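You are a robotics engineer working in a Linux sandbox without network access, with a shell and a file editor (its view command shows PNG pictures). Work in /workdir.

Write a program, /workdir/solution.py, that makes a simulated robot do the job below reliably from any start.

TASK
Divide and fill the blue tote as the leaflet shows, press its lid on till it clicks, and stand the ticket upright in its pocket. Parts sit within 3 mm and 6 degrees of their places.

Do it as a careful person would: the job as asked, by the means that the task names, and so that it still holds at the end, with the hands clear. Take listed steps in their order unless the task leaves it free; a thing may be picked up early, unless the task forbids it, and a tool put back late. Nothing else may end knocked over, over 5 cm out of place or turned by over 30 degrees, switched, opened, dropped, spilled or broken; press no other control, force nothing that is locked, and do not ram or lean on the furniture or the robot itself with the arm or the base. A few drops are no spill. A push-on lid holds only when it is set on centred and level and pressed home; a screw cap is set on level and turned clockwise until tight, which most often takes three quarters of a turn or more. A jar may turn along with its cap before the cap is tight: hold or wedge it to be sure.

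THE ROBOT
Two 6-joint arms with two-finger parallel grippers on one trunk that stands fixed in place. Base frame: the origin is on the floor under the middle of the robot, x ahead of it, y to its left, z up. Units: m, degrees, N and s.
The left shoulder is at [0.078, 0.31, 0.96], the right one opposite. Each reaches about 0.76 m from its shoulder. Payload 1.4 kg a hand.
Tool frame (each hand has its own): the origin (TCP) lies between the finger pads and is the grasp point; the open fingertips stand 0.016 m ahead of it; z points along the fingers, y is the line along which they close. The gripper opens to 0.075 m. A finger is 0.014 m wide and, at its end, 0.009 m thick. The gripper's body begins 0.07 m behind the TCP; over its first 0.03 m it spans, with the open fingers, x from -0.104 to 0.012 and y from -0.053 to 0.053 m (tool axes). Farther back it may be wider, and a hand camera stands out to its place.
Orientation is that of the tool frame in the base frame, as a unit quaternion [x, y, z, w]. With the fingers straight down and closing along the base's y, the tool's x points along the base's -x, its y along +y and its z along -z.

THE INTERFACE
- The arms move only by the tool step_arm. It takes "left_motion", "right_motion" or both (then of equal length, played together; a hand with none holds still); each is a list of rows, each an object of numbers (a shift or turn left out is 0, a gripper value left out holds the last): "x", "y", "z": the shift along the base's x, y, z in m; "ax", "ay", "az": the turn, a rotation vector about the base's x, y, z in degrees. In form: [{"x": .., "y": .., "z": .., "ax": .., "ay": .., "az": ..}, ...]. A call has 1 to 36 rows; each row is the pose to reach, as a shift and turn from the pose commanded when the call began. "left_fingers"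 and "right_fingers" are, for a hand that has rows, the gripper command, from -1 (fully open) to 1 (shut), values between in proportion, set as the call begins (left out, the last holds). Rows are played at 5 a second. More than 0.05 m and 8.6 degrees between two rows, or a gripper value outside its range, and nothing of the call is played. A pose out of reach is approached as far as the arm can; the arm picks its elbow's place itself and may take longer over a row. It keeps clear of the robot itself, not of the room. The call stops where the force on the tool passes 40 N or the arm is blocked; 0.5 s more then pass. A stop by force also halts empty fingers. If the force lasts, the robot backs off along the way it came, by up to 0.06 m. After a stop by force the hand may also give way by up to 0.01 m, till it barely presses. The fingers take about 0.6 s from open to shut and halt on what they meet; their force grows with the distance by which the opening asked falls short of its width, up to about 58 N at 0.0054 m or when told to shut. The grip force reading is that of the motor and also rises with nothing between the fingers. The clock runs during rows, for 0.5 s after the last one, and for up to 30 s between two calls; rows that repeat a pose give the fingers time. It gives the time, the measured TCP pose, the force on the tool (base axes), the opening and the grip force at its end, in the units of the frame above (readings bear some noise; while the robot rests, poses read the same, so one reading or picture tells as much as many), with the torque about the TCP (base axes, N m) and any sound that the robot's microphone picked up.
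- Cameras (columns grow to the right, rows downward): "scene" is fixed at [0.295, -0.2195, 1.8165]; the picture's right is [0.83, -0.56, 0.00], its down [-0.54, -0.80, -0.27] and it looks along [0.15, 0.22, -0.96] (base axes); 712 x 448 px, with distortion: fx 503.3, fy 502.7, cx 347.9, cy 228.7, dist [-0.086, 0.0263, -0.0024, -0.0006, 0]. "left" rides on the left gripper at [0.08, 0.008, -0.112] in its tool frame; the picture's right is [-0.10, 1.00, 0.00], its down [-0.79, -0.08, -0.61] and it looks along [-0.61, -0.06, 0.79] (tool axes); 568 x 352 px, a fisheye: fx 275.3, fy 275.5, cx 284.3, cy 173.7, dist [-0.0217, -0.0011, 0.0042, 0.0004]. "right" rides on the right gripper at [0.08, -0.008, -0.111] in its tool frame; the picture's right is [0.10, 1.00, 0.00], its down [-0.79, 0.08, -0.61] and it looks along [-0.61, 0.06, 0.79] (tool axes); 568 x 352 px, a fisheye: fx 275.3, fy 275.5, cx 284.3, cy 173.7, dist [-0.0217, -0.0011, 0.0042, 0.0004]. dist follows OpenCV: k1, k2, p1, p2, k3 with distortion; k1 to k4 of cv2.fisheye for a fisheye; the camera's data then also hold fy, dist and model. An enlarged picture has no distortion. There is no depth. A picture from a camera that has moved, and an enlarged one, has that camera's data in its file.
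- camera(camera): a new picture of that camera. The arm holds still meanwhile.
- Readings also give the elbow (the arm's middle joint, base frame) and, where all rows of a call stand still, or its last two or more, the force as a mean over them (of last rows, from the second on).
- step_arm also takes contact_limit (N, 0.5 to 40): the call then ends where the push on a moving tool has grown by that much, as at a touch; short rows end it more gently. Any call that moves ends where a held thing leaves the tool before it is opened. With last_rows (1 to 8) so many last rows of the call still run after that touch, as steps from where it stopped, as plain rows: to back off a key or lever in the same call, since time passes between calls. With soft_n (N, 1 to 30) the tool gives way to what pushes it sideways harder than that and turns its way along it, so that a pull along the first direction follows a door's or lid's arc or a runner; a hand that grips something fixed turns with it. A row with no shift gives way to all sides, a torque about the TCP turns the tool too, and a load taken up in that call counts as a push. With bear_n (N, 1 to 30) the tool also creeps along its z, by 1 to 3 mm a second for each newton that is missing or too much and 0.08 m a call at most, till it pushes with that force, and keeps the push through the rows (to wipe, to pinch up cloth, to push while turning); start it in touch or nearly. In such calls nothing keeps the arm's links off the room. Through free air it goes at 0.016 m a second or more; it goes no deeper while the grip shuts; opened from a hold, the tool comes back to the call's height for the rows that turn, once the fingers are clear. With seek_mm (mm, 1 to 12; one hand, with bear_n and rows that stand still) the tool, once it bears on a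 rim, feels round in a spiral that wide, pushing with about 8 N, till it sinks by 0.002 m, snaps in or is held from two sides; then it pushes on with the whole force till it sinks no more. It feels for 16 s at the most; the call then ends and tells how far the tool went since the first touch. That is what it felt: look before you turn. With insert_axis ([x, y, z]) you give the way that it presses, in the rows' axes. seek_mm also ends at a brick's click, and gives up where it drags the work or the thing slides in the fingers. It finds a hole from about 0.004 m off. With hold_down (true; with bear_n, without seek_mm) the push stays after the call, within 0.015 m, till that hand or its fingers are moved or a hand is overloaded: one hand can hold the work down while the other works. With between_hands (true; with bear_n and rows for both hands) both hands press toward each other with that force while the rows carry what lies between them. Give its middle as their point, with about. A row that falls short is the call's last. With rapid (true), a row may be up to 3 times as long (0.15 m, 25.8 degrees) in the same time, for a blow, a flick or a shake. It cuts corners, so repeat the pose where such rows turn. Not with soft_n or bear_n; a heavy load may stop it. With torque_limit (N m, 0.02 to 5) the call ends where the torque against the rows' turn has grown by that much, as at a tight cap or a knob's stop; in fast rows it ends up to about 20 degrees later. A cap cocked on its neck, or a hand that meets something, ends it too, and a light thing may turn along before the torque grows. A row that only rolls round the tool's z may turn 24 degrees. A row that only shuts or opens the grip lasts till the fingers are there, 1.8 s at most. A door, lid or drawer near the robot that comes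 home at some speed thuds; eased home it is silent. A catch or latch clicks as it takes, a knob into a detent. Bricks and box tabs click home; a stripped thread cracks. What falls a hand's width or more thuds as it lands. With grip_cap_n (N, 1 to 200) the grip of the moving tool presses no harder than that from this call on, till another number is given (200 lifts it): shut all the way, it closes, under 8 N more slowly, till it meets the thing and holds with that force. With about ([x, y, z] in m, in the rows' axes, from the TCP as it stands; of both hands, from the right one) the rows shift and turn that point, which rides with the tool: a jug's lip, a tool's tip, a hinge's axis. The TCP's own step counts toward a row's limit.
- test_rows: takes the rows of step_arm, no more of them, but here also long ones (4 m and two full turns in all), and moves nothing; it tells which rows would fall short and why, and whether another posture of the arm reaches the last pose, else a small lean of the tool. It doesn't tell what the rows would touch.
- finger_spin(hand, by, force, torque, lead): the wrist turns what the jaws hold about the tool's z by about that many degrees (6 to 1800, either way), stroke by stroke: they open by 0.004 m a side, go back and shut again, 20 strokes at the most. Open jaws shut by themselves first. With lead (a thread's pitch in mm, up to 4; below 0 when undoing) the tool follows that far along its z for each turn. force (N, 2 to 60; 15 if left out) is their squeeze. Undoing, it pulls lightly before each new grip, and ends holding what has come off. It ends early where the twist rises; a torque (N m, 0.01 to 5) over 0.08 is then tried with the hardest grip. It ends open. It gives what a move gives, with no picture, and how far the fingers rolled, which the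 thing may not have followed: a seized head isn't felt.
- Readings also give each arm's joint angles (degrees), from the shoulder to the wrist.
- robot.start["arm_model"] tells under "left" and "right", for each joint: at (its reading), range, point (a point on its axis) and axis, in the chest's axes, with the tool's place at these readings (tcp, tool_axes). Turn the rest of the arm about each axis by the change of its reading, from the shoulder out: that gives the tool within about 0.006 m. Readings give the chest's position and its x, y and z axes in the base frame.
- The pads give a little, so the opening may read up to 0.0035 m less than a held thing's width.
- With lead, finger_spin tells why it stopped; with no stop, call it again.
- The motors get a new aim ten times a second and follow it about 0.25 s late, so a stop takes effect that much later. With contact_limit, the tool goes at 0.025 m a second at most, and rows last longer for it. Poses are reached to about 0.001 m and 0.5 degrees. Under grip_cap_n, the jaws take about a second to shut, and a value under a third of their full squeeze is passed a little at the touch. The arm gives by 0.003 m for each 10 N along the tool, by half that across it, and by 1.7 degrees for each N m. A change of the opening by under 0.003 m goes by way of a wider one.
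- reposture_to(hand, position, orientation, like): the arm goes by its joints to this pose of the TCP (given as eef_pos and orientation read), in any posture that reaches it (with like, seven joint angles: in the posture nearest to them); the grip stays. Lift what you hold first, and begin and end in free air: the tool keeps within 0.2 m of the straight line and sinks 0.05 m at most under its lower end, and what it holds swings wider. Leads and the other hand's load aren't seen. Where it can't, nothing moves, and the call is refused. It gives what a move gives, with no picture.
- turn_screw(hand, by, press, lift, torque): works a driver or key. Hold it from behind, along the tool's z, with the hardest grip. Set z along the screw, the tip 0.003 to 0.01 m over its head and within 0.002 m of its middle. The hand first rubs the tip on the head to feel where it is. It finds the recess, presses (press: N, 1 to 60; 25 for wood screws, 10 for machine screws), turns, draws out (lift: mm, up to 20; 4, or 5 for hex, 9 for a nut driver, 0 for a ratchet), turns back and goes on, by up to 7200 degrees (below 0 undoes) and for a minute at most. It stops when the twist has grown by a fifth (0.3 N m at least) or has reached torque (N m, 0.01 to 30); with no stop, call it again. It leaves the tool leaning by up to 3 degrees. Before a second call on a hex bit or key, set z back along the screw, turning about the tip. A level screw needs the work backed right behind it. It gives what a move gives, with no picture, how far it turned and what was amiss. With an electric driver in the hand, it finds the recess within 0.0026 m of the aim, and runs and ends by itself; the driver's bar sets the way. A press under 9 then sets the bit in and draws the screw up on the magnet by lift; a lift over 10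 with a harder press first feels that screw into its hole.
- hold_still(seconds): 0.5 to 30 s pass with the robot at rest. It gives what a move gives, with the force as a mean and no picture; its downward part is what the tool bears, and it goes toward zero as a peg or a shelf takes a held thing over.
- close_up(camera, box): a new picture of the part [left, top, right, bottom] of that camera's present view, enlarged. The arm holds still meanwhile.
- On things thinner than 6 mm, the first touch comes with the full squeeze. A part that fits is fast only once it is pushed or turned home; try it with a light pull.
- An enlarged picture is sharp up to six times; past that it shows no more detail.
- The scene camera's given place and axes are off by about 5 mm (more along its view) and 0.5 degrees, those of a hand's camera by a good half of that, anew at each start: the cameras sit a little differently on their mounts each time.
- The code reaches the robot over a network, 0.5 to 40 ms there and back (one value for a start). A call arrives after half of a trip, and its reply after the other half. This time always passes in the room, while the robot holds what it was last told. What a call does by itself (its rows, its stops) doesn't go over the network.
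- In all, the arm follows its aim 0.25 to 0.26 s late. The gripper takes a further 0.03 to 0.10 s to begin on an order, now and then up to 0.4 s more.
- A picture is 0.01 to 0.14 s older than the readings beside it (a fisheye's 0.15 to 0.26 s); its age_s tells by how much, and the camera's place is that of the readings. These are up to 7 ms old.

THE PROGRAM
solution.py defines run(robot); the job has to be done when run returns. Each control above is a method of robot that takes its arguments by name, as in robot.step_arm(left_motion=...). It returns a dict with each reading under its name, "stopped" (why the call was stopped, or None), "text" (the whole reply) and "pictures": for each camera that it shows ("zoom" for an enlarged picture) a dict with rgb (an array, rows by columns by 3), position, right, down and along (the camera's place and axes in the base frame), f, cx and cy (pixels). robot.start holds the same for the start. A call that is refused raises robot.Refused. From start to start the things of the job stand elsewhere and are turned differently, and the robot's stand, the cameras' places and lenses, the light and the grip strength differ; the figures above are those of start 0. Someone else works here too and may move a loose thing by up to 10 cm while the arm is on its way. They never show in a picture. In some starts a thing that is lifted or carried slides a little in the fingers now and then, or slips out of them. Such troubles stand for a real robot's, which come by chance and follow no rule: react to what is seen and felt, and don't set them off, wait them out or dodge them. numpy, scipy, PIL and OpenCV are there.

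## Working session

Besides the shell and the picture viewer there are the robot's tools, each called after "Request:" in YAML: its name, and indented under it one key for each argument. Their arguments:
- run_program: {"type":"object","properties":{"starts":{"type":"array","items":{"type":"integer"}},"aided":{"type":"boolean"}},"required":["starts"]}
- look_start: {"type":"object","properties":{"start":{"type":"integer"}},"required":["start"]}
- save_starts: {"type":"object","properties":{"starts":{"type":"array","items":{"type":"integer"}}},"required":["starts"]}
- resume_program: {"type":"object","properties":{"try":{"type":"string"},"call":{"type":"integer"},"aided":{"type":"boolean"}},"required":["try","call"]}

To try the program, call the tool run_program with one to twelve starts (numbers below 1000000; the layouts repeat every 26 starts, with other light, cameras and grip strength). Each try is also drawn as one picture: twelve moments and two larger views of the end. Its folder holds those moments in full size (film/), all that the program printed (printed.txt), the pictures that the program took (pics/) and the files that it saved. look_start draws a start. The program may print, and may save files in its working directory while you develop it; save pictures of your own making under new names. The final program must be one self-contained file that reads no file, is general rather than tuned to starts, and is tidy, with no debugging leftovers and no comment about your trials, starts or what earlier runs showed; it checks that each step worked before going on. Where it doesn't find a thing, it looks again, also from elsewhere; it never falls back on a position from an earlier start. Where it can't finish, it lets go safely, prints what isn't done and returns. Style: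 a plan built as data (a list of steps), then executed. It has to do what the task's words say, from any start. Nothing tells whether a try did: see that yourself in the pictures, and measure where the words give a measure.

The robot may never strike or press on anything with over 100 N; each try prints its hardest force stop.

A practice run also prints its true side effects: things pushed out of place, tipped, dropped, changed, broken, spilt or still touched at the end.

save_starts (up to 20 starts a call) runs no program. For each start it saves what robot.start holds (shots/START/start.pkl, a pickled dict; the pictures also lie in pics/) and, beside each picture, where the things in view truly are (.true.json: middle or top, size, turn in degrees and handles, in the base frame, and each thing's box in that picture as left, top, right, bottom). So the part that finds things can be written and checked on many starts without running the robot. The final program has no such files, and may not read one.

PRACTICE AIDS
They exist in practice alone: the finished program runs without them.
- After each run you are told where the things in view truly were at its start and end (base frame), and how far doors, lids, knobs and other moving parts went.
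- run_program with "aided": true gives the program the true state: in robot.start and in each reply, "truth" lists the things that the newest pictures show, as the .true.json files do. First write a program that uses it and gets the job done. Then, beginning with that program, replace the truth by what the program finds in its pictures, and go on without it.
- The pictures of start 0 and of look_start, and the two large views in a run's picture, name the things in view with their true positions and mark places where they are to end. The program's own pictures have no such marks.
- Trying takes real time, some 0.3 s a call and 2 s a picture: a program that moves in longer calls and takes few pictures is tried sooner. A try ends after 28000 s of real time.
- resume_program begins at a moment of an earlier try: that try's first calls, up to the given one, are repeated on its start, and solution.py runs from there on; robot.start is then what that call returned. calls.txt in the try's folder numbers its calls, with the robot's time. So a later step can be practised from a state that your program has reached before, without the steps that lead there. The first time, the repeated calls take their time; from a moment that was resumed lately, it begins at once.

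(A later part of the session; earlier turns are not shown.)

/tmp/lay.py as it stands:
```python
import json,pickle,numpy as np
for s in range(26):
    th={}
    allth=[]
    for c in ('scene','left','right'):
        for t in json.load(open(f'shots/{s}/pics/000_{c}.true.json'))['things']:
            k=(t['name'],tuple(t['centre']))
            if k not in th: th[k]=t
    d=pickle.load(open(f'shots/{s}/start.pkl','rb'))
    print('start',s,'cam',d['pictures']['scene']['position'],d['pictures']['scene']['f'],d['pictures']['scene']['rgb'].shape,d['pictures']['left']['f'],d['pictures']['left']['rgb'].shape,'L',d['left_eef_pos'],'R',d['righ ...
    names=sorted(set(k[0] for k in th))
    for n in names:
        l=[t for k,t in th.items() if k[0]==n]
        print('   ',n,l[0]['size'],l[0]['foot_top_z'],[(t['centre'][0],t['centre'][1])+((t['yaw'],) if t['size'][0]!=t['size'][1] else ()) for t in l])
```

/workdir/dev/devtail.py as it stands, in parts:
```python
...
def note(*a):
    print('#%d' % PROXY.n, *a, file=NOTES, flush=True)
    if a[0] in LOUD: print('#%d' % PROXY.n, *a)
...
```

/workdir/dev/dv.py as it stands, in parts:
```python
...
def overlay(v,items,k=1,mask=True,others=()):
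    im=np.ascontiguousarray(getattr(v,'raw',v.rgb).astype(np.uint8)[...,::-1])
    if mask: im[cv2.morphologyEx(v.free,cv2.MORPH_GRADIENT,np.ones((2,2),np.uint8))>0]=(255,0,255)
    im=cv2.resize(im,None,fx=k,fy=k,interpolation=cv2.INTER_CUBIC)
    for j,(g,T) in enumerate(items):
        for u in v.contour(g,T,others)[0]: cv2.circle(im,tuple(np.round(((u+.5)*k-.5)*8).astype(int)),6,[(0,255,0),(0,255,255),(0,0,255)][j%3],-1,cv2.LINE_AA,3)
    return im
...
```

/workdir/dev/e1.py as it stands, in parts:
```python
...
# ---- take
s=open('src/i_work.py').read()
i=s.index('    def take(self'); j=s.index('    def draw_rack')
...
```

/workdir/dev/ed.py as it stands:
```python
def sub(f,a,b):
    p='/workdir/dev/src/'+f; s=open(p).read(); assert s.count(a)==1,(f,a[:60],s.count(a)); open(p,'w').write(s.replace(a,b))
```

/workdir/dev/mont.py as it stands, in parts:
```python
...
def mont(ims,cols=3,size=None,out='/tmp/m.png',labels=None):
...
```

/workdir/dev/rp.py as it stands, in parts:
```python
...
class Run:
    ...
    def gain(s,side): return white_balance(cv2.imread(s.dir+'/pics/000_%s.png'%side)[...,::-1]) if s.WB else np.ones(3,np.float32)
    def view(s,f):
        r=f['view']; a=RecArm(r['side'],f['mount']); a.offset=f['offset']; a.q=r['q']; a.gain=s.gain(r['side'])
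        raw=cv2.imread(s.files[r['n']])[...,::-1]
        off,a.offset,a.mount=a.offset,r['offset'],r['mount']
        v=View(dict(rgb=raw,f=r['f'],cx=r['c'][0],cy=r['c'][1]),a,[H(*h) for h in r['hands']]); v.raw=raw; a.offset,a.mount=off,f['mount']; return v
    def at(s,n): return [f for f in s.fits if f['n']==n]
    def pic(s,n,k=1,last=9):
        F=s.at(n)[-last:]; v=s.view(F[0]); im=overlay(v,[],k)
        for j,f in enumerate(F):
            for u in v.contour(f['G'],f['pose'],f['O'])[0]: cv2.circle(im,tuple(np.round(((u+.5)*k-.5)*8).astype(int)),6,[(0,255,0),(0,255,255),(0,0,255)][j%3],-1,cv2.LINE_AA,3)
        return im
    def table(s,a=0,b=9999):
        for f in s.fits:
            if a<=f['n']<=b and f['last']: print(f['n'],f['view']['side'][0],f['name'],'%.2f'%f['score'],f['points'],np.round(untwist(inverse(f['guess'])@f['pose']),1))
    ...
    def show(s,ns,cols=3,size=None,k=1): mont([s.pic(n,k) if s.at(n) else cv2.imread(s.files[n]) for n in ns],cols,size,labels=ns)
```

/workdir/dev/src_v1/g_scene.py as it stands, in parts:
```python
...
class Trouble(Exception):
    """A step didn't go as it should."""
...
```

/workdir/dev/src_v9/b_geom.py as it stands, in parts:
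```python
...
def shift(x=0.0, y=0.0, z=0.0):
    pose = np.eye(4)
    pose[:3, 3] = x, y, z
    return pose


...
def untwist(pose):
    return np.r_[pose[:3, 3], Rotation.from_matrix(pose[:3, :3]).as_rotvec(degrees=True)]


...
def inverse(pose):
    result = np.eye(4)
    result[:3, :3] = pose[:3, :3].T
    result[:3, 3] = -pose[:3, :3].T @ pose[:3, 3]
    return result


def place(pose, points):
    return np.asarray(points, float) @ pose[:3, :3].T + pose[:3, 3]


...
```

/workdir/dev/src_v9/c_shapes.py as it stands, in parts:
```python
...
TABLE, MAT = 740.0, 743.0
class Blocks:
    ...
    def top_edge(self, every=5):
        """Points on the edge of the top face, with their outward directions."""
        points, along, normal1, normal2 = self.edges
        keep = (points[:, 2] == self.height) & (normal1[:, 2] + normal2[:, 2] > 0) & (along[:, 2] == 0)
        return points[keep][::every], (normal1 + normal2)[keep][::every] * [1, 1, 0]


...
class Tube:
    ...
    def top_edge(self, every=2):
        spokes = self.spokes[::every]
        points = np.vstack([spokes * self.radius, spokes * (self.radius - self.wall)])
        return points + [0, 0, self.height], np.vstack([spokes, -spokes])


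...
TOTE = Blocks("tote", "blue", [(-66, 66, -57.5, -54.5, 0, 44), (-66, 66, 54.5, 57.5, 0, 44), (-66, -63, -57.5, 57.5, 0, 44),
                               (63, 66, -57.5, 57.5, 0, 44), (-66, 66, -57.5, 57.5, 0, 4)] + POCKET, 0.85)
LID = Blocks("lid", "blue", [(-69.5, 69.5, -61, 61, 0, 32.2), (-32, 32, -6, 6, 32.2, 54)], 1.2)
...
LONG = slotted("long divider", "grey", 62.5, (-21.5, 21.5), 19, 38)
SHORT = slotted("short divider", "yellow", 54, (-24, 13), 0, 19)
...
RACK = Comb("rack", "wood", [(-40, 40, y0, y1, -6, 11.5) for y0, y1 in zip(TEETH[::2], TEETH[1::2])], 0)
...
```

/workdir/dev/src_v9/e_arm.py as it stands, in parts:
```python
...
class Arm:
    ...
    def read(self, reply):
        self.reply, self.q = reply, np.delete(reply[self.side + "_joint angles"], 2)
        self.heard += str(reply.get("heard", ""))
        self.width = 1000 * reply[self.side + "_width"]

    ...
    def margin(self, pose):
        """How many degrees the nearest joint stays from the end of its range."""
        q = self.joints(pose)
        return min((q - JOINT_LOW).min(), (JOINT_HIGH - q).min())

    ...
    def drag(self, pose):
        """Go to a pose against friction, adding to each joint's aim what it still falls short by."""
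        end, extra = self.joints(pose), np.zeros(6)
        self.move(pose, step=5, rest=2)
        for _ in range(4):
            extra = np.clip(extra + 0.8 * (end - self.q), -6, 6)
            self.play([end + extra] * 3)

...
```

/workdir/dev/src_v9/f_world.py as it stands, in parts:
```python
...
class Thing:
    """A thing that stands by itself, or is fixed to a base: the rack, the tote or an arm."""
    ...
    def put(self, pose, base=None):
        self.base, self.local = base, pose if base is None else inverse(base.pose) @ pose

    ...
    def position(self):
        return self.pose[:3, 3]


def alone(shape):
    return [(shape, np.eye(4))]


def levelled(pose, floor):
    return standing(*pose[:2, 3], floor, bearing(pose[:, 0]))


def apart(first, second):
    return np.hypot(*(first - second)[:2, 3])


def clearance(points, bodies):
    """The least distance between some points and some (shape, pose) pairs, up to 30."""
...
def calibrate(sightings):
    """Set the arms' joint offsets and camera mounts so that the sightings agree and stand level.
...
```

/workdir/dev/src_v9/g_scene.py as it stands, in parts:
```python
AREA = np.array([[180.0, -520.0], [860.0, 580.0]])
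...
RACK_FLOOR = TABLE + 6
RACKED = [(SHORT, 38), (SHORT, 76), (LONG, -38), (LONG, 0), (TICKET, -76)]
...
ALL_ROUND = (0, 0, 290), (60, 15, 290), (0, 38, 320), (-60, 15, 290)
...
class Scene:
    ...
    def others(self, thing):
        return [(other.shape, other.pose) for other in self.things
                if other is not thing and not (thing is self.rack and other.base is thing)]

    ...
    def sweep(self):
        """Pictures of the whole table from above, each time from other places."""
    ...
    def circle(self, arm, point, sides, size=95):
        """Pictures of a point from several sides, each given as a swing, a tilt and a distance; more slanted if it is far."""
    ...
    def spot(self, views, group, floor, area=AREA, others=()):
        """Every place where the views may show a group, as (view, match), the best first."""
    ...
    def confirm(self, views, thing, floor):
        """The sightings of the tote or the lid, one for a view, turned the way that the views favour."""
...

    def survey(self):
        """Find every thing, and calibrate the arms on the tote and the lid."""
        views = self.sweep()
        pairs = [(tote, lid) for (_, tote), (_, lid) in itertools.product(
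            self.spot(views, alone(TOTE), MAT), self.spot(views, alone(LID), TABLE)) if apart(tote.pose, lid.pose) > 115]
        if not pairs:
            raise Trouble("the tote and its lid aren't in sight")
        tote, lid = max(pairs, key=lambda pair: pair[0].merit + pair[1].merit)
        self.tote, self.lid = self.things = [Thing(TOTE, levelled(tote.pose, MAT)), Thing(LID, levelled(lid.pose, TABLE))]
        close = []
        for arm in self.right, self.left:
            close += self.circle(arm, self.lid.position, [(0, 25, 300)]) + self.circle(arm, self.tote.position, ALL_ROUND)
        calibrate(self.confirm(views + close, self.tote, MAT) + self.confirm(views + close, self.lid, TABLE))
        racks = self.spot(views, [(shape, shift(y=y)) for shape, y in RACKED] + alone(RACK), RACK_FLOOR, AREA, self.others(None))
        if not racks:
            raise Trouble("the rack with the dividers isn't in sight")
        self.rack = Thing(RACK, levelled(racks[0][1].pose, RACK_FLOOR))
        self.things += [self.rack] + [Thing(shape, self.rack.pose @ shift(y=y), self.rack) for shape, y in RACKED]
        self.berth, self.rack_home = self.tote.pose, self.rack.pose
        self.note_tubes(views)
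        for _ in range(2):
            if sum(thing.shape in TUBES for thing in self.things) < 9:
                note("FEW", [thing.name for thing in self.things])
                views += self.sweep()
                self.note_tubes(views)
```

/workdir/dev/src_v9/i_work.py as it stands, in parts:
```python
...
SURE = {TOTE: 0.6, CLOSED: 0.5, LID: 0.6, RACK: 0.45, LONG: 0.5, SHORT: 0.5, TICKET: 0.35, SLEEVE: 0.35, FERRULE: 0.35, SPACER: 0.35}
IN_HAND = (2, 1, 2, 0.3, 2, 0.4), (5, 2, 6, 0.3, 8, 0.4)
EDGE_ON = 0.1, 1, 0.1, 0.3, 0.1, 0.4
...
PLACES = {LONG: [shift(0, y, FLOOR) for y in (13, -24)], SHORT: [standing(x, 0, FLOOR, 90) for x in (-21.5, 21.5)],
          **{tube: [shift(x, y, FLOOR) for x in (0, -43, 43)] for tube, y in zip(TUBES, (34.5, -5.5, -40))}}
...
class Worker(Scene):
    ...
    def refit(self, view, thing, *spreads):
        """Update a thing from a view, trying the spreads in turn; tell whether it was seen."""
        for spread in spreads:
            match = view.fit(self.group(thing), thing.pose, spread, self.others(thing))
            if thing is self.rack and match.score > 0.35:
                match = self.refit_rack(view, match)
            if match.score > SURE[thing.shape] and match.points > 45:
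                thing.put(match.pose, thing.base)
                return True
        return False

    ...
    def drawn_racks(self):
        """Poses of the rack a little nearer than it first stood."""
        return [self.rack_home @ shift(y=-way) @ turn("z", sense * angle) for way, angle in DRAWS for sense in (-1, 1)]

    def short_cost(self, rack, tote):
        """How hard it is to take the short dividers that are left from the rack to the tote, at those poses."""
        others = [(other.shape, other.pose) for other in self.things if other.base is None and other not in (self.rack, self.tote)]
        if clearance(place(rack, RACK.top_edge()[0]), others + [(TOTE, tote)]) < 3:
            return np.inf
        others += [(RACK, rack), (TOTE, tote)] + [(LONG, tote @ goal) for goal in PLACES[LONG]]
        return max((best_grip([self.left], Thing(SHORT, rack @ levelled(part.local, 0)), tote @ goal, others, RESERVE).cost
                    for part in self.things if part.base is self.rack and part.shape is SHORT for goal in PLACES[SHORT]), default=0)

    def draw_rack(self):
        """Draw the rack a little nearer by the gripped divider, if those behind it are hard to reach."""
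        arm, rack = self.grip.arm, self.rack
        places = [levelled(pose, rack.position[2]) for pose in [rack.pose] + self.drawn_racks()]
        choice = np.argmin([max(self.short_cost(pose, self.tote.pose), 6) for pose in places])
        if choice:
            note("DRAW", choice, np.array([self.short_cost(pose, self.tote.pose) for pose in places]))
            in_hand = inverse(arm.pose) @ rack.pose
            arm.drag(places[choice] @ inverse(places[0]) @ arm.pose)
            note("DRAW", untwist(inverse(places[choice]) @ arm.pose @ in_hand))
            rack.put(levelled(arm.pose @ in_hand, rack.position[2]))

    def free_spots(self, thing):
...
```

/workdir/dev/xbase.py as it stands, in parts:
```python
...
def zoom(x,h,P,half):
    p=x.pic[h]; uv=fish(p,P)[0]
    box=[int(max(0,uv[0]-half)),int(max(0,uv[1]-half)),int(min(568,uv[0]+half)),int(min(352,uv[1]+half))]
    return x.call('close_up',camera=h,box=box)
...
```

```bash
cd /workdir/dev; python3 - <<'E'
from rp import *
ims=[]
for run,n in (('040_start25',77),('040_start25',136),('040_start21',105),('040_start20',84)):
    R=Run(run); R.table(n,n); im=R.pic(n); ims.append(im)
mont(ims,2,600)
E
```

```text
77 l tote 0.97 550 [ 0.6 -1.3 -0.3  0.2 -0.2  0.1]
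77 l long divider 0.32 199 [ 0.  -0.2  0.5  0.3  0.5  0.2]
136 l tote 0.97 551 [ 0.  -1.3 -0.5  0.3 -0.1 -0.1]
136 l long divider 0.29 156 [ 0.1 -0.4  1.   0.5  0.1  0.1]
105 l tote 0.88 621 [ 0.1 -0.6 -1.   0.1  0.4 -0.1]
105 l long divider 0.38 185 [ 0.  -0.1  0.2 -0.1  0.6  0.2]
84 l tote 0.94 546 [ 0.1  0.1  0.5  0.2 -0.2 -0.1]
84 l long divider 0.54 138 [-0.  -0.  -0.7 -1.6  0.1  0. ]
```

View /tmp/m.png

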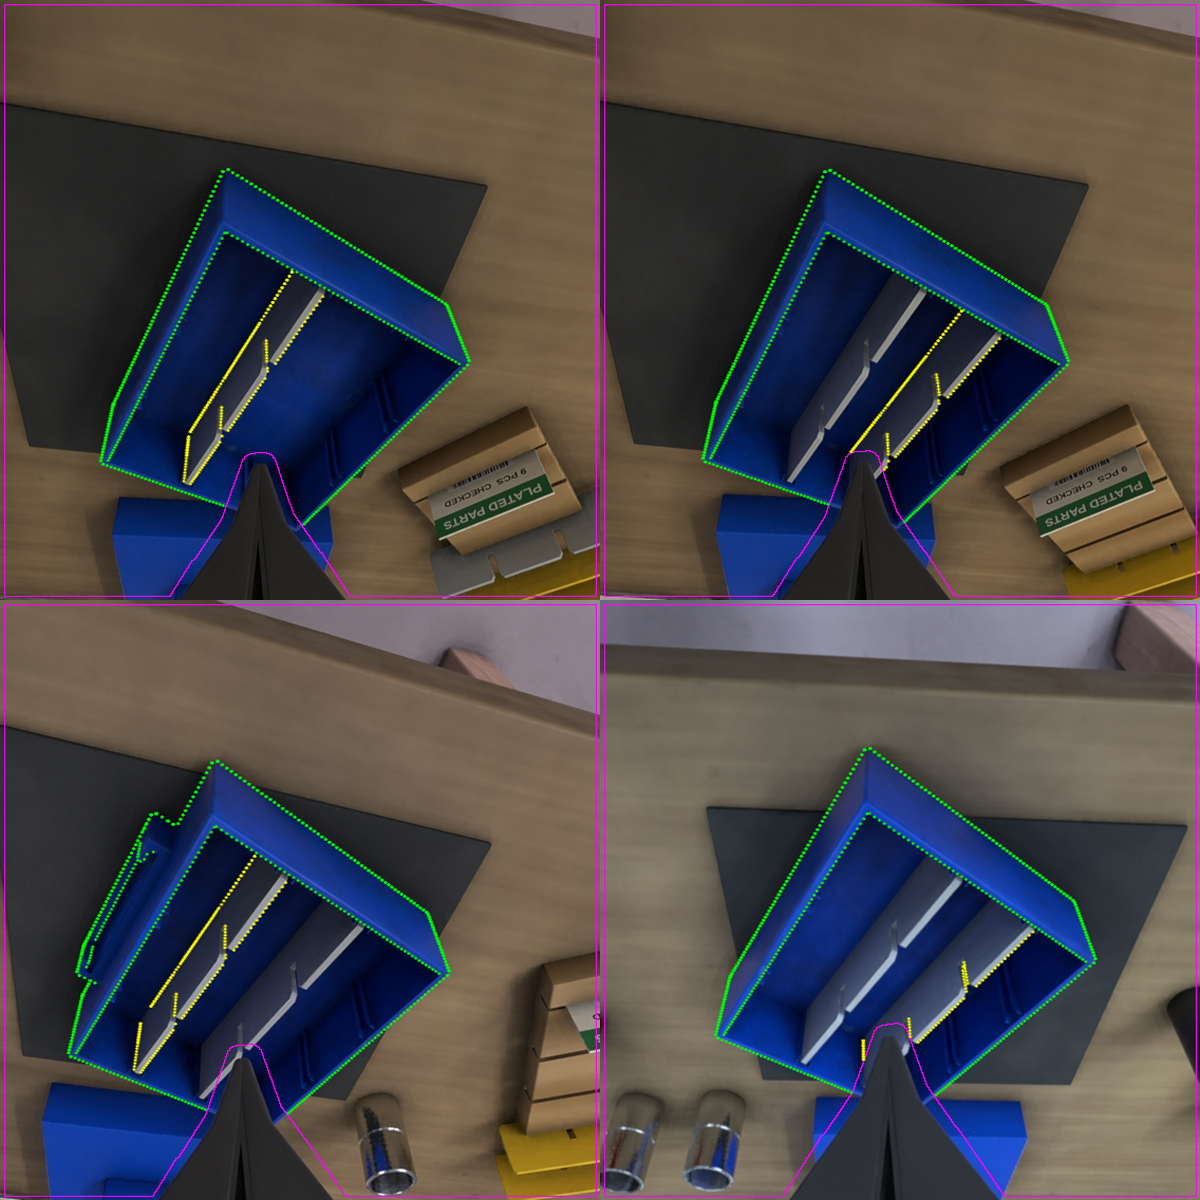

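```bash
cd /workdir/dev; python3 - <<'E'
from rp import *
R=Run('040_start9')
for f in R.fits:
    if f['n']<66 and f['name']=='lid' and f['score']>0.45: print(f['n'],f['view']['side'][0],'%.2f'%f['score'],f['points'],show(f['pose']).round(0),'last' if f['last'] else '')
print(R.gain('left'),R.gain('right'))
E
grep -n -B8 -A3 "was blocked" ../runs/040_start9/notes.txt | cut -c1-160
```

```text
3 l 0.74 304 [415. 185. 731.   0.   3.  60.] 
3 l 0.73 303 [416. 185. 731.   0.   3.  60.] 
4 l 0.68 225 [411. 183. 737.   4.   2.  60.] 
4 l 0.49 198 [404. 172. 739.   5.   1.  60.] 
6 l 0.76 210 [415. 192. 723.   3.   1.  60.] 
7 l 0.72 161 [400. 190. 749.   1.   3.  60.] 
7 l 0.52 196 [430. 184. 745.   1.  -3. 150.] 
10 r 0.48 344 [554.  59. 738.   7.   1.  95.] 
10 r 0.47 375 [397. 134. 741.  -1.   7.  65.] 
13 r 0.55 344 [572.  46. 741.  -1.   5.   1.] 
3 l 0.77 145 [558. 117. 751.   3.  -1.  87.] 
3 l 0.78 147 [572. 106. 744.   2.   2.  -3.] 
10 r 0.49 344 [555.  59. 738.   7.   2.  95.] 
10 r 0.57 344 [563.  66. 740.  -1.   5.   3.] 
13 r 0.55 344 [572.  46. 741.  -1.   5.   1.] 
16 r 0.93 301 [603.  91. 730.  -0.   5.  88.] 
26 l 0.54 260 [568. 117. 740.  -2.  -3.  90.] 
30 l 0.53 206 [541.  97. 743.  -1.   1.  83.] 
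33 l 0.61 208 [589. 111. 740.   3.   2.  -2.] last
36 l 0.73 344 [417. 192. 735.   4.   2.  60.] 
37 l 0.72 223 [417. 191. 736.   4.   2.  60.] 
37 l 0.53 177 [399. 172. 746.  -1.   1.  60.] 
39 l 0.88 349 [580. 115. 718.   4.  -1.  86.] 
39 l 0.68 195 [408. 195. 743.   4.   1.  60.] 
40 l 0.72 209 [415. 198. 731.   4.   2.  60.] 
40 l 0.48 182 [407. 182. 730.   1.   0.  60.] 
43 r 0.64 266 [397. 146. 746.  -2.   7.  64.] 
46 r 0.54 344 [584.  59. 733.   4.   2.  91.] 
36 l 0.99 112 [559. 110. 765.   0.   2.  -4.] 
43 r 0.72 246 [567.  66. 760.  -4.   1.   1.] 
46 r 0.56 344 [585.  61. 731.   3.   2.  91.] 
49 r 0.48 292 [603.  84. 753.  -1.   4.   0.] 
49 r 0.47 324 [596. 100. 741.  -4.  -0.  -1.] 
51 r 0.94 92 [627. 109. 746.  -1.   1.   1.] 
59 l 0.61 298 [587. 115. 747.  -1.  -4. 176.] 
59 l 0.52 327 [552. 117. 750.  -1.  -3. 176.] 
63 l 0.55 191 [543.  99. 743.  -1.   1.  83.] 
[0.8  0.82 0.81] [0.99 1.01 1.01]
154-#274 TAKE short divider left 10 4.7
155-#275 miss [-0.3 -0.2 -0.4  0.4 -0.4 -0.2] [ 0.   2.3  8.  -8.   0.   0. ]
156-#276 hover rack [ 0.7  2.2 -3.8  0.8  0.3  0.3]
157-#277 miss [-0.1 -0.3  0.5 -0.3 -0.1 -0.1] [ 0.   2.3  7.8 -7.9  0.   0. ]
158-#278 hover rack [ 0.1  0.6 -0.8  0.2  0.2 -0.1]
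159-#279 down [-1.2 -2.7 -1.6  0.4 -0.  -0. ]
160-#280 width 1.7
161-#280 DRAW 1 [inf  0.  0.  0.  0.  0.  0.  0.  0.]
162:#283 trouble the left arm stopped: stopped in row 3 (left hand): the arm was blocked; the commanded pose is now the measured one
163-#287 miss [-1.2  1.  -4.2  3.8 -0.9 -0.5] [ 0.   2.3  5.1 -7.   0.   0. ]
164-#288 hover tote [ 5.4 -5.3 10.3  0.7  2.7  0.7]
165-#289 miss [-0.1  0.1 -0.8  0.7 -0.3  0.4] [ 0.   2.3  4.5 -6.8  0.   0. ]
```

```bash
cd /workdir/dev; python3 - <<'E'
from rp import *
R=Run('040_start9'); ims=[]
for n in (3,6,10,16,26,33):
    F=[f for f in R.at(n) if f['name']=='lid']; v=R.view(R.at(n)[0]); F=sorted([f for f in F if f['pose'][0,3]>500],key=lambda f:-f['score'])[:1]
    ims.append(overlay(v,[(f['G'],f['pose']) for f in F],1,mask=False))
mont(ims,3,520,labels=[3,6,10,16,26,33])
for n in range(279,286):
    if n in R.calls: c=R.calls[n]; print(n,c['left_eef_pos'],c['left_ft_force'],c['left_joint angles'],c['stopped'])
E
```

```text
279 [0.5484, 0.3415, 0.7895] [-0.8, 0.1, 1.0] [-6.6, 64.3, 0.0, 48.9, 65.6, 98.0, 61.7] None
280 [0.5484, 0.3409, 0.7874] [-1.4, 0.8, 2.6] [-6.6, 64.4, 0.0, 48.9, 65.8, 98.0, 61.7] None
281 [0.564, 0.3476, 0.7859] [-0.3, -1.0, 17.2] [-7.4, 77.4, 0.0, 23.3, 81.7, 98.4, 73.0] None
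282 [0.5609, 0.3481, 0.7855] [5.1, -1.3, 23.4] [-7.8, 77.3, 0.0, 24.0, 82.0, 97.5, 73.7] None
283 [0.5593, 0.3477, 0.7789] [5.3, -0.6, -0.1] [-7.8, 77.0, 0.0, 26.1, 80.5, 97.1, 73.4] stopped in row 3 (left hand): the arm was blocked; the commanded pose is now the measured one
284 [0.5389, 0.3453, 0.8578] [0.2, -1.4, -1.7] [-8.0, 61.4, 0.0, 38.9, 82.6, 97.1, 74.2] None
285 [0.539, 0.3454, 0.8579] [-0.8, -0.2, -1.3] [-8.0, 61.4, 0.0, 38.8, 82.6, 97.1, 74.2] None
```

View /tmp/m.png

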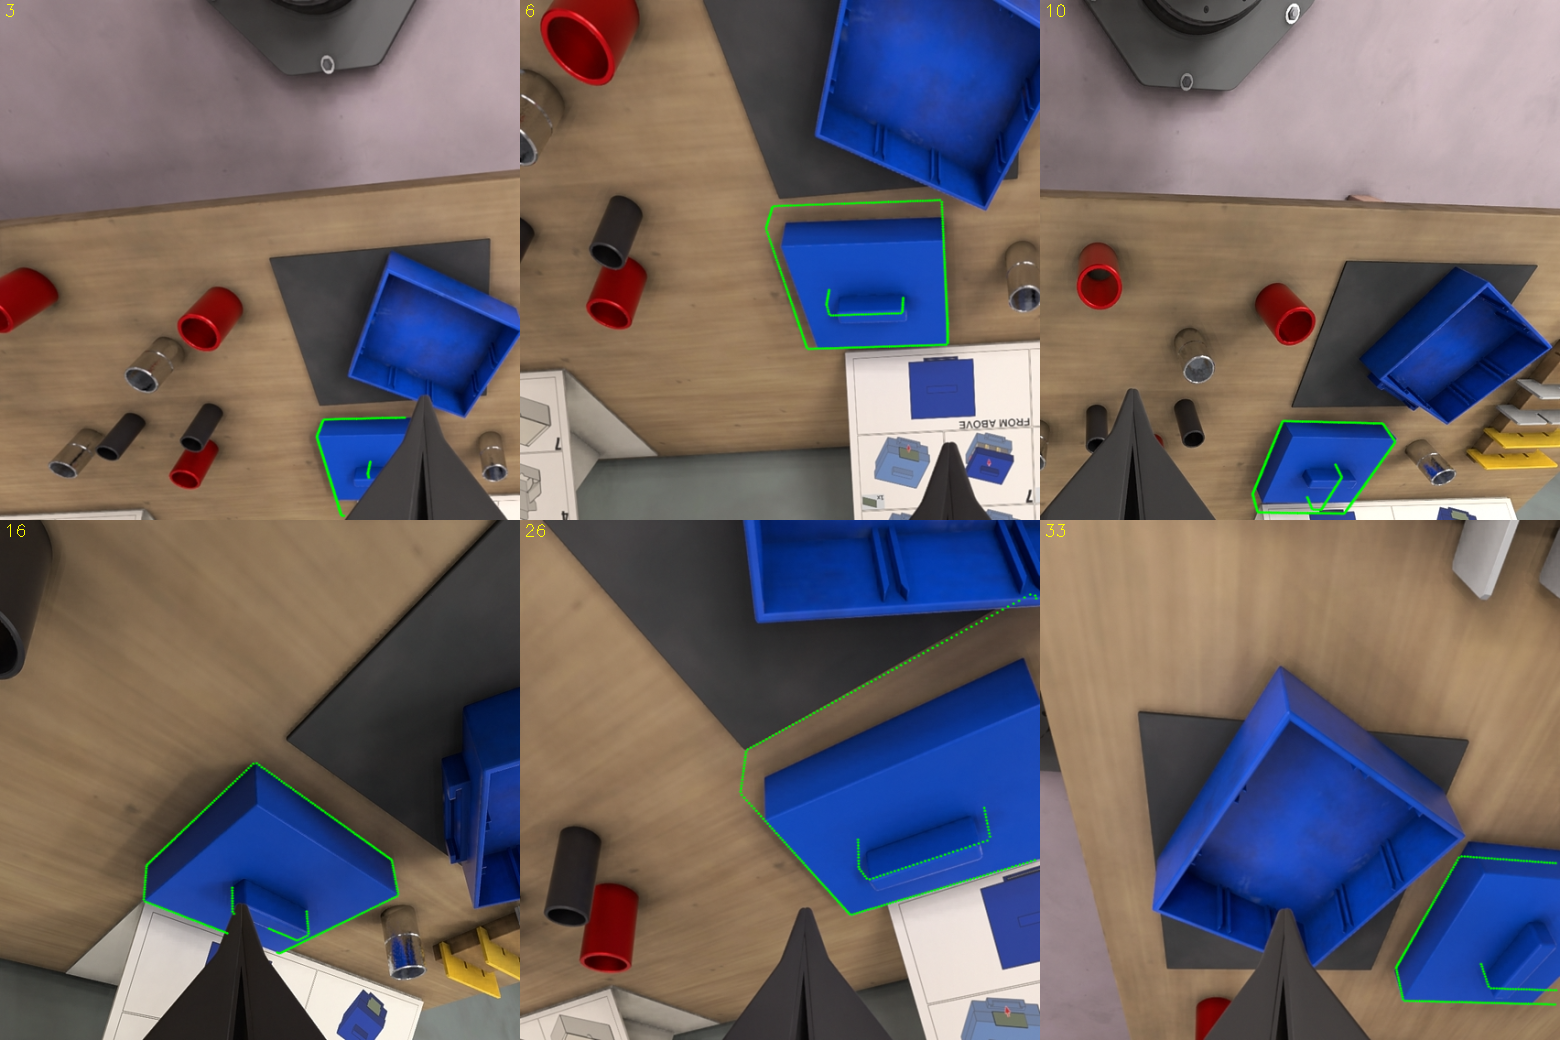

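```bash
cd /workdir/dev; grep -h "DRAW [0-9]" ../runs/0[34]*/notes.txt | awk '{print $3}' | sort | uniq -c | tr '\n' ' '; grep -H "DRAW [78]" ../runs/0[34]*/notes.txt | cut -c9-120; grep -h "DRAW \[" ../runs/0[34]*/notes.txt | cut -d'[' -f2 | awk '{printf "%s ", $2}'; echo
cat > t63.py <<'E'
from rp import *
for d in sorted(glob.glob('/workdir/runs/0[34][07890]*')):
    if not glob.glob(d+'/pics/*zoom.png'): continue
    R=Run(d.split('/')[-1]); F=[f for f in R.fits if f['n']<=13 and f['name']=='tote' and f['score']>0.4]
    n16=[i for i,f in enumerate(R.fits) if f['n']>13][0]; F=[f for f in R.fits[:n16] if f['name']=='tote' and f['score']>0.4]
    tr=[t for f in F for t in f['view']['truth'] if t['name']=='blue tote'][0]; c=np.array(tr['centre'][:2])*1e3
    m=lambda f:f['score']*f['points']/(f['points']+100); near=lambda f:np.hypot(*(f['pose'][:2,3]-c))<80
    b=max(filter(near,F),key=m)
    print(d.split('/')[-1],'true %.2f'%m(b),'off',(b['pose'][:2,3]-c).round(),'false %.2f'%max([m(f) for f in F if not near(f)],default=0))
E
python3 t63.py
```

```text
      2 1       4 2       3 3       8 5       2 6       5 7 036_start139/notes.txt:#53 DRAW 7 [inf inf inf 7.  inf 6.1 inf 5.3 6.3]
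036_start140/notes.txt:#83 DRAW 7 [inf inf inf inf inf inf inf 6.8 inf]
036_start140/notes.txt:#110 DRAW 7 [7.5 inf inf inf inf inf inf 6.8 inf]
036_start140/notes.txt:#133 DRAW 7 [7.6 inf inf inf inf inf inf 6.9 inf]
040_start9/notes.txt:#254 DRAW 7 [6.1 inf inf 6.8 inf 6.  inf 5.3 6.2]
19.4 22.4 13.4 11.6 -5.2 -12.8 -5.8 0.5 -1.4 -1.1 1.2 1.6 -2. 0.9 2.4 -1.4 1.3 -10.6 -0.5 1. -0.9 2.3 -4.7 
037_start130 true 0.83 off [-20.  14.] false 0.37
037_start136 true 0.85 off [-7. 14.] false 0.45
038_start106 true 0.85 off [-1. -3.] false 0.57
038_start130 true 0.83 off [-21.  14.] false 0.37
038_start136 true 0.85 off [-7. 14.] false 0.45
038_start15 true 0.82 off [-21.  10.] false 0.56
038_start16 true 0.82 off [1. 1.] false 0.56
038_start17 true 0.86 off [25.  1.] false 0.54
039_start130 true 0.83 off [-21.  14.] false 0.46
039_start136 true 0.85 off [-8. 15.] false 0.46
039_start16 true 0.83 off [2. 1.] false 0.56
039_start17 true 0.86 off [26.  2.] false 0.55
039_start19 true 0.82 off [ 6. -5.] false 0.57
039_start4 true 0.83 off [18. -6.] false 0.45
040_start20 true 0.83 off [ 7. -3.] false 0.58
040_start21 true 0.83 off [-8. 11.] false 0.41
040_start22 true 0.82 off [-5. 11.] false 0.53
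040_start24 true 0.79 off [-26.   6.] false 0.45
040_start25 true 0.83 off [7. 2.] false 0.57
040_start9 true 0.79 off [-22.   5.] false 0.43
```

```bash
cd /workdir/dev; python3 - <<'E'
from ed import sub
s=open('src/g_scene.py').read()
a=s.index('    def survey'); b=s.index('        self.berth, self.rack_home = self.tote')
s=s[:a]+'''    def discover(self, views, shape, floor, group=None):
        """Note the best match of a shape, or of a group that stands for it, that is clear of the things known."""
        for _, match in self.spot(views, group or alone(shape), floor, AREA, self.others(None)):
            if all(apart(match.pose, thing.pose) > 110 for thing in self.things):
                self.things.append(Thing(shape, levelled(match.pose, floor)))
                return self.things[-1]
        raise Trouble(f"the {shape.name} isn't in sight")

    def survey(self):
        """Find every thing, and calibrate the arms first on the tote, then on the lid too."""
        views, self.things = self.sweep(), []
        self.tote = self.discover(views, TOTE, MAT)
        close = [view for arm in (self.right, self.left) for view in self.circle(arm, self.tote.position, ALL_ROUND)]
        calibrate(self.confirm(views + close, self.tote, MAT))
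        self.lid = self.discover(views, LID, TABLE)
        close += [view for arm in self.arms for view in self.circle(arm, self.lid.position, [(0, 25, 300)])]
        calibrate(self.confirm(views + close, self.tote, MAT) + self.confirm(views + close, self.lid, TABLE))
        self.rack = self.discover(views, RACK, RACK_FLOOR, [(shape, shift(y=y)) for shape, y in RACKED] + alone(RACK))
        self.things += [Thing(shape, self.rack.pose @ shift(y=y), self.rack) for shape, y in RACKED]
'''+s[b:]
open('src/g_scene.py','w').write(s)
sub('i_work.py','''        """Update a thing from a view, trying the spreads in turn; tell whether it was seen."""
''','''        """Update a thing from a view, trying the spreads in turn; tell whether it was seen."""
        sure = DIM if thing.shape is LONG and thing.base is self.tote else SURE[thing.shape]
''')
sub('i_work.py','if match.score > SURE[thing.shape] and match.points > 45','if match.score > sure and match.points > 45')
sub('i_work.py','IN_HAND = (','DIM = 0.18\nIN_HAND = (')
sub('i_work.py','''        if clearance(place(rack, RACK.top_edge()[0]), others + [(TOTE, tote)]) < 3:
            return np.inf
''','''        shorts = [part for part in self.things if part.base is self.rack and part.shape is SHORT]
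        if shorts and clearance(place(rack, RACK.top_edge()[0]), others + [(TOTE, tote)]) < 3:
            return np.inf
''')
sub('i_work.py','''                    for part in self.things if part.base is self.rack and part.shape is SHORT for goal in PLACES[SHORT]), default=0)''','''                    for part in shorts for goal in PLACES[SHORT]), default=0)''')
sub('i_work.py','''        places = [levelled(pose, rack.position[2]) for pose in [rack.pose] + self.drawn_racks()]
        choice = np.argmin([max(self.short_cost(pose, self.tote.pose), 6) for pose in places])
        if choice:
            note("DRAW", choice, np.array([self.short_cost(pose, self.tote.pose) for pose in places]))
            in_hand = inverse(arm.pose) @ rack.pose
            arm.drag(places[choice] @ inverse(places[0]) @ arm.pose)
            note("DRAW", untwist(inverse(places[choice]) @ arm.pose @ in_hand))
            rack.put(levelled(arm.pose @ in_hand, rack.position[2]))
''','''        now, *places = [levelled(pose, rack.position[2]) for pose in [rack.pose] + self.drawn_racks()]
        hand = inverse(now) @ arm.pose
        costs = [max(self.short_cost(pose, self.tote.pose), 6) if arm.margin(pose @ hand) > -3 else np.inf for pose in places]
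        if min(costs) + 1 < self.short_cost(now, self.tote.pose):
            note("DRAW", np.argmin(costs) + 1, np.array(costs))
            arm.drag(places[np.argmin(costs)] @ hand)
            note("DRAW", untwist(inverse(places[np.argmin(costs)] @ hand) @ arm.pose))
            rack.put(levelled(arm.pose @ inverse(hand), now[2, 3]))
''')
E
python3 lay.py 2>/dev/null | head -3; python3 - <<'E'
import sys; sys.path.insert(0,'/workdir/dev')
import json,glob,numpy as np
best=[]
for d in glob.glob('/workdir/shots/*'):
    f=glob.glob(d+'/pics/*scene.true.json') or glob.glob(d+'/*scene.true.json')
    if not f: continue
    T=json.load(open(f[0])); T=T if isinstance(T,list) else T.get('things',T)
    g=lambda n:[np.array(t['centre'][:2])*1e3 for t in T if t['name']==n]
    try:
        t,l=g('blue tote')[0],g('tote lid')[0]; L=sorted(g('long divider')+g('short divider'),key=lambda p:p[0]); r=L[1]
        best.append((np.hypot(*(t-l)),np.hypot(*(t-r)),np.hypot(*(l-r))))
    except Exception as e: pass
print(len(best),np.min(best,0))
E
sh build.sh xa.py; python3 lint.py | grep -v "unused local"
```

```text
26 [157.99050604 171.0730838  169.16264363]
1691 solution.py
unused globals ['save', 'restore']
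```

```bash
cd /workdir/dev; grep -H "DROP" ../runs/0*/notes.txt | cut -c9-130; ls -d ../runs/0* | wc -l; grep -l "PLACED ticket" ../runs/0*/notes.txt | wc -l; grep -h "left the tool" ../runs/*/printed.txt | cut -c1-80 | sort | uniq -c
```

```text
027_start29/notes.txt:#135 DROP red sleeve [ 551.8 -313.3  819.3] [372.7 -79.7  73.9]
029_start52/notes.txt:#231 DROP red sleeve [405.1 119.5 823. ] [-127.4   41.5   80.6]
029_start61/notes.txt:#305 DROP chrome ferrule [486.1  16.1 860. ] [-131.   126.2  115.1]
029_start75/notes.txt:#121 DROP short divider [500.2 183.5 823.3] [-22.9  -4.9  79.8]
030_start29/notes.txt:#128 DROP red sleeve [ 550.6 -309.5  820.3] [375.4 -86.3  75.3]
030_start29/notes.txt:#163 DROP red sleeve [ 423.  -200.4  822.4] [ 212.8 -119.9   81.8]
032_start106/notes.txt:#176 DROP red sleeve [ 308.1 -218.6  826.3] [-194.   206.3   81.7]
032_start106/notes.txt:#191 DROP red sleeve [ 593.9 -244.8  820.3] [-376.7  -15.1   77.1]
032_start106/notes.txt:#201 DROP red sleeve [ 579.  -253.5  814.7] [-375.5    2.1   71.4]
032_start111/notes.txt:#265 DROP chrome ferrule [ 223.5 -281.8  826. ] [-267.   216.4   80.3]
033_start29/notes.txt:#167 DROP red sleeve [ 427.2 -203.2  825.8] [ 175.6 -168.    83.1]
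033_start29/notes.txt:#276 DROP chrome ferrule [ 325.  -348.   828.5] [ 184.2 -345.7   82.5]
034_start106/notes.txt:#194 DROP red sleeve [ 588.4 -243.5  816.1] [ 358.6 -108.5   75.3]
034_start106/notes.txt:#206 DROP red sleeve [ 308.  -218.1  824.7] [ 120.2 -258.4   82.5]
035_start2/notes.txt:#139 DROP red sleeve [ 447.1 -176.3  836.8] [ 201.5 -146.2   93.4]
035_start2/notes.txt:#206 DROP red sleeve [ 311.4 -225.4  841.4] [ 123.9 -271.3  102.6]
035_start2/notes.txt:#249 DROP chrome ferrule [ 383.4 -366.4  839.8] [ 261.1 -341.2   94.7]
035_start2/notes.txt:#327 DROP chrome ferrule [ 302.9 -306.4  852.2] [ 164.1 -341.6  114.9]
035_start5/notes.txt:#153 DROP red sleeve [337.7 268.7 854.7] [-125.7   78.8  110.6]
035_start5/notes.txt:#235 DROP red sleeve [315.7 253.2 837.5] [-141.8   54.3   91. ]
035_start5/notes.txt:#272 DROP chrome ferrule [397.4 -22.8 845.1] [  34.  -173.2  100.5]
035_start5/notes.txt:#348 DROP chrome ferrule [292.  157.3 819.6] [-128.4  -44.5   72. ]
036_start141/notes.txt:#230 DROP chrome ferrule [ 543.  -162.8  818.5] [ 307.3 -232.2   72.4]
037_start136/notes.txt:#561 DROP lid [586.2  81.  818.7] [-161.6 -128.2   75.6]
040_start22/notes.txt:#284 DROP chrome ferrule [536.6 -37.8 837.4] [ 121.6 -177.5   93.2]
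115
23
      1   #136 stopped in row 5 (left hand): the held thing left the tool; the commanded
      1   #230 stopped in row 9 (left hand): the held thing left the tool; the commanded
      1   #57 stopped in row 9 (right hand): the held thing left the tool; the commanded
      1 <run_path>.Trouble: the left arm stopped: stopped in row 5 (left hand): the held
      1 <run_path>.Trouble: the right arm stopped: stopped in row 9 (right hand): the he
      1 Trouble while trying to press the lid on till it clicks: the left arm stopped: s
      1 Trouble while trying to slot in a short divider: the left arm stopped: stopped i
      3 Trouble while trying to stand a chrome ferrule in its cell: the left arm stopped
      2 Trouble while trying to stand a chrome ferrule in its cell: the right arm stoppe
      3 Trouble while trying to stand a red sleeve in its cell: the left arm stopped: st
      7 Trouble while trying to stand a red sleeve in its cell: the right arm stopped: s
      1 the left arm stopped: stopped in row 9 (left hand): the held thing left the tool
      1 the right arm stopped: stopped in row 9 (right hand): the held thing left the to
```

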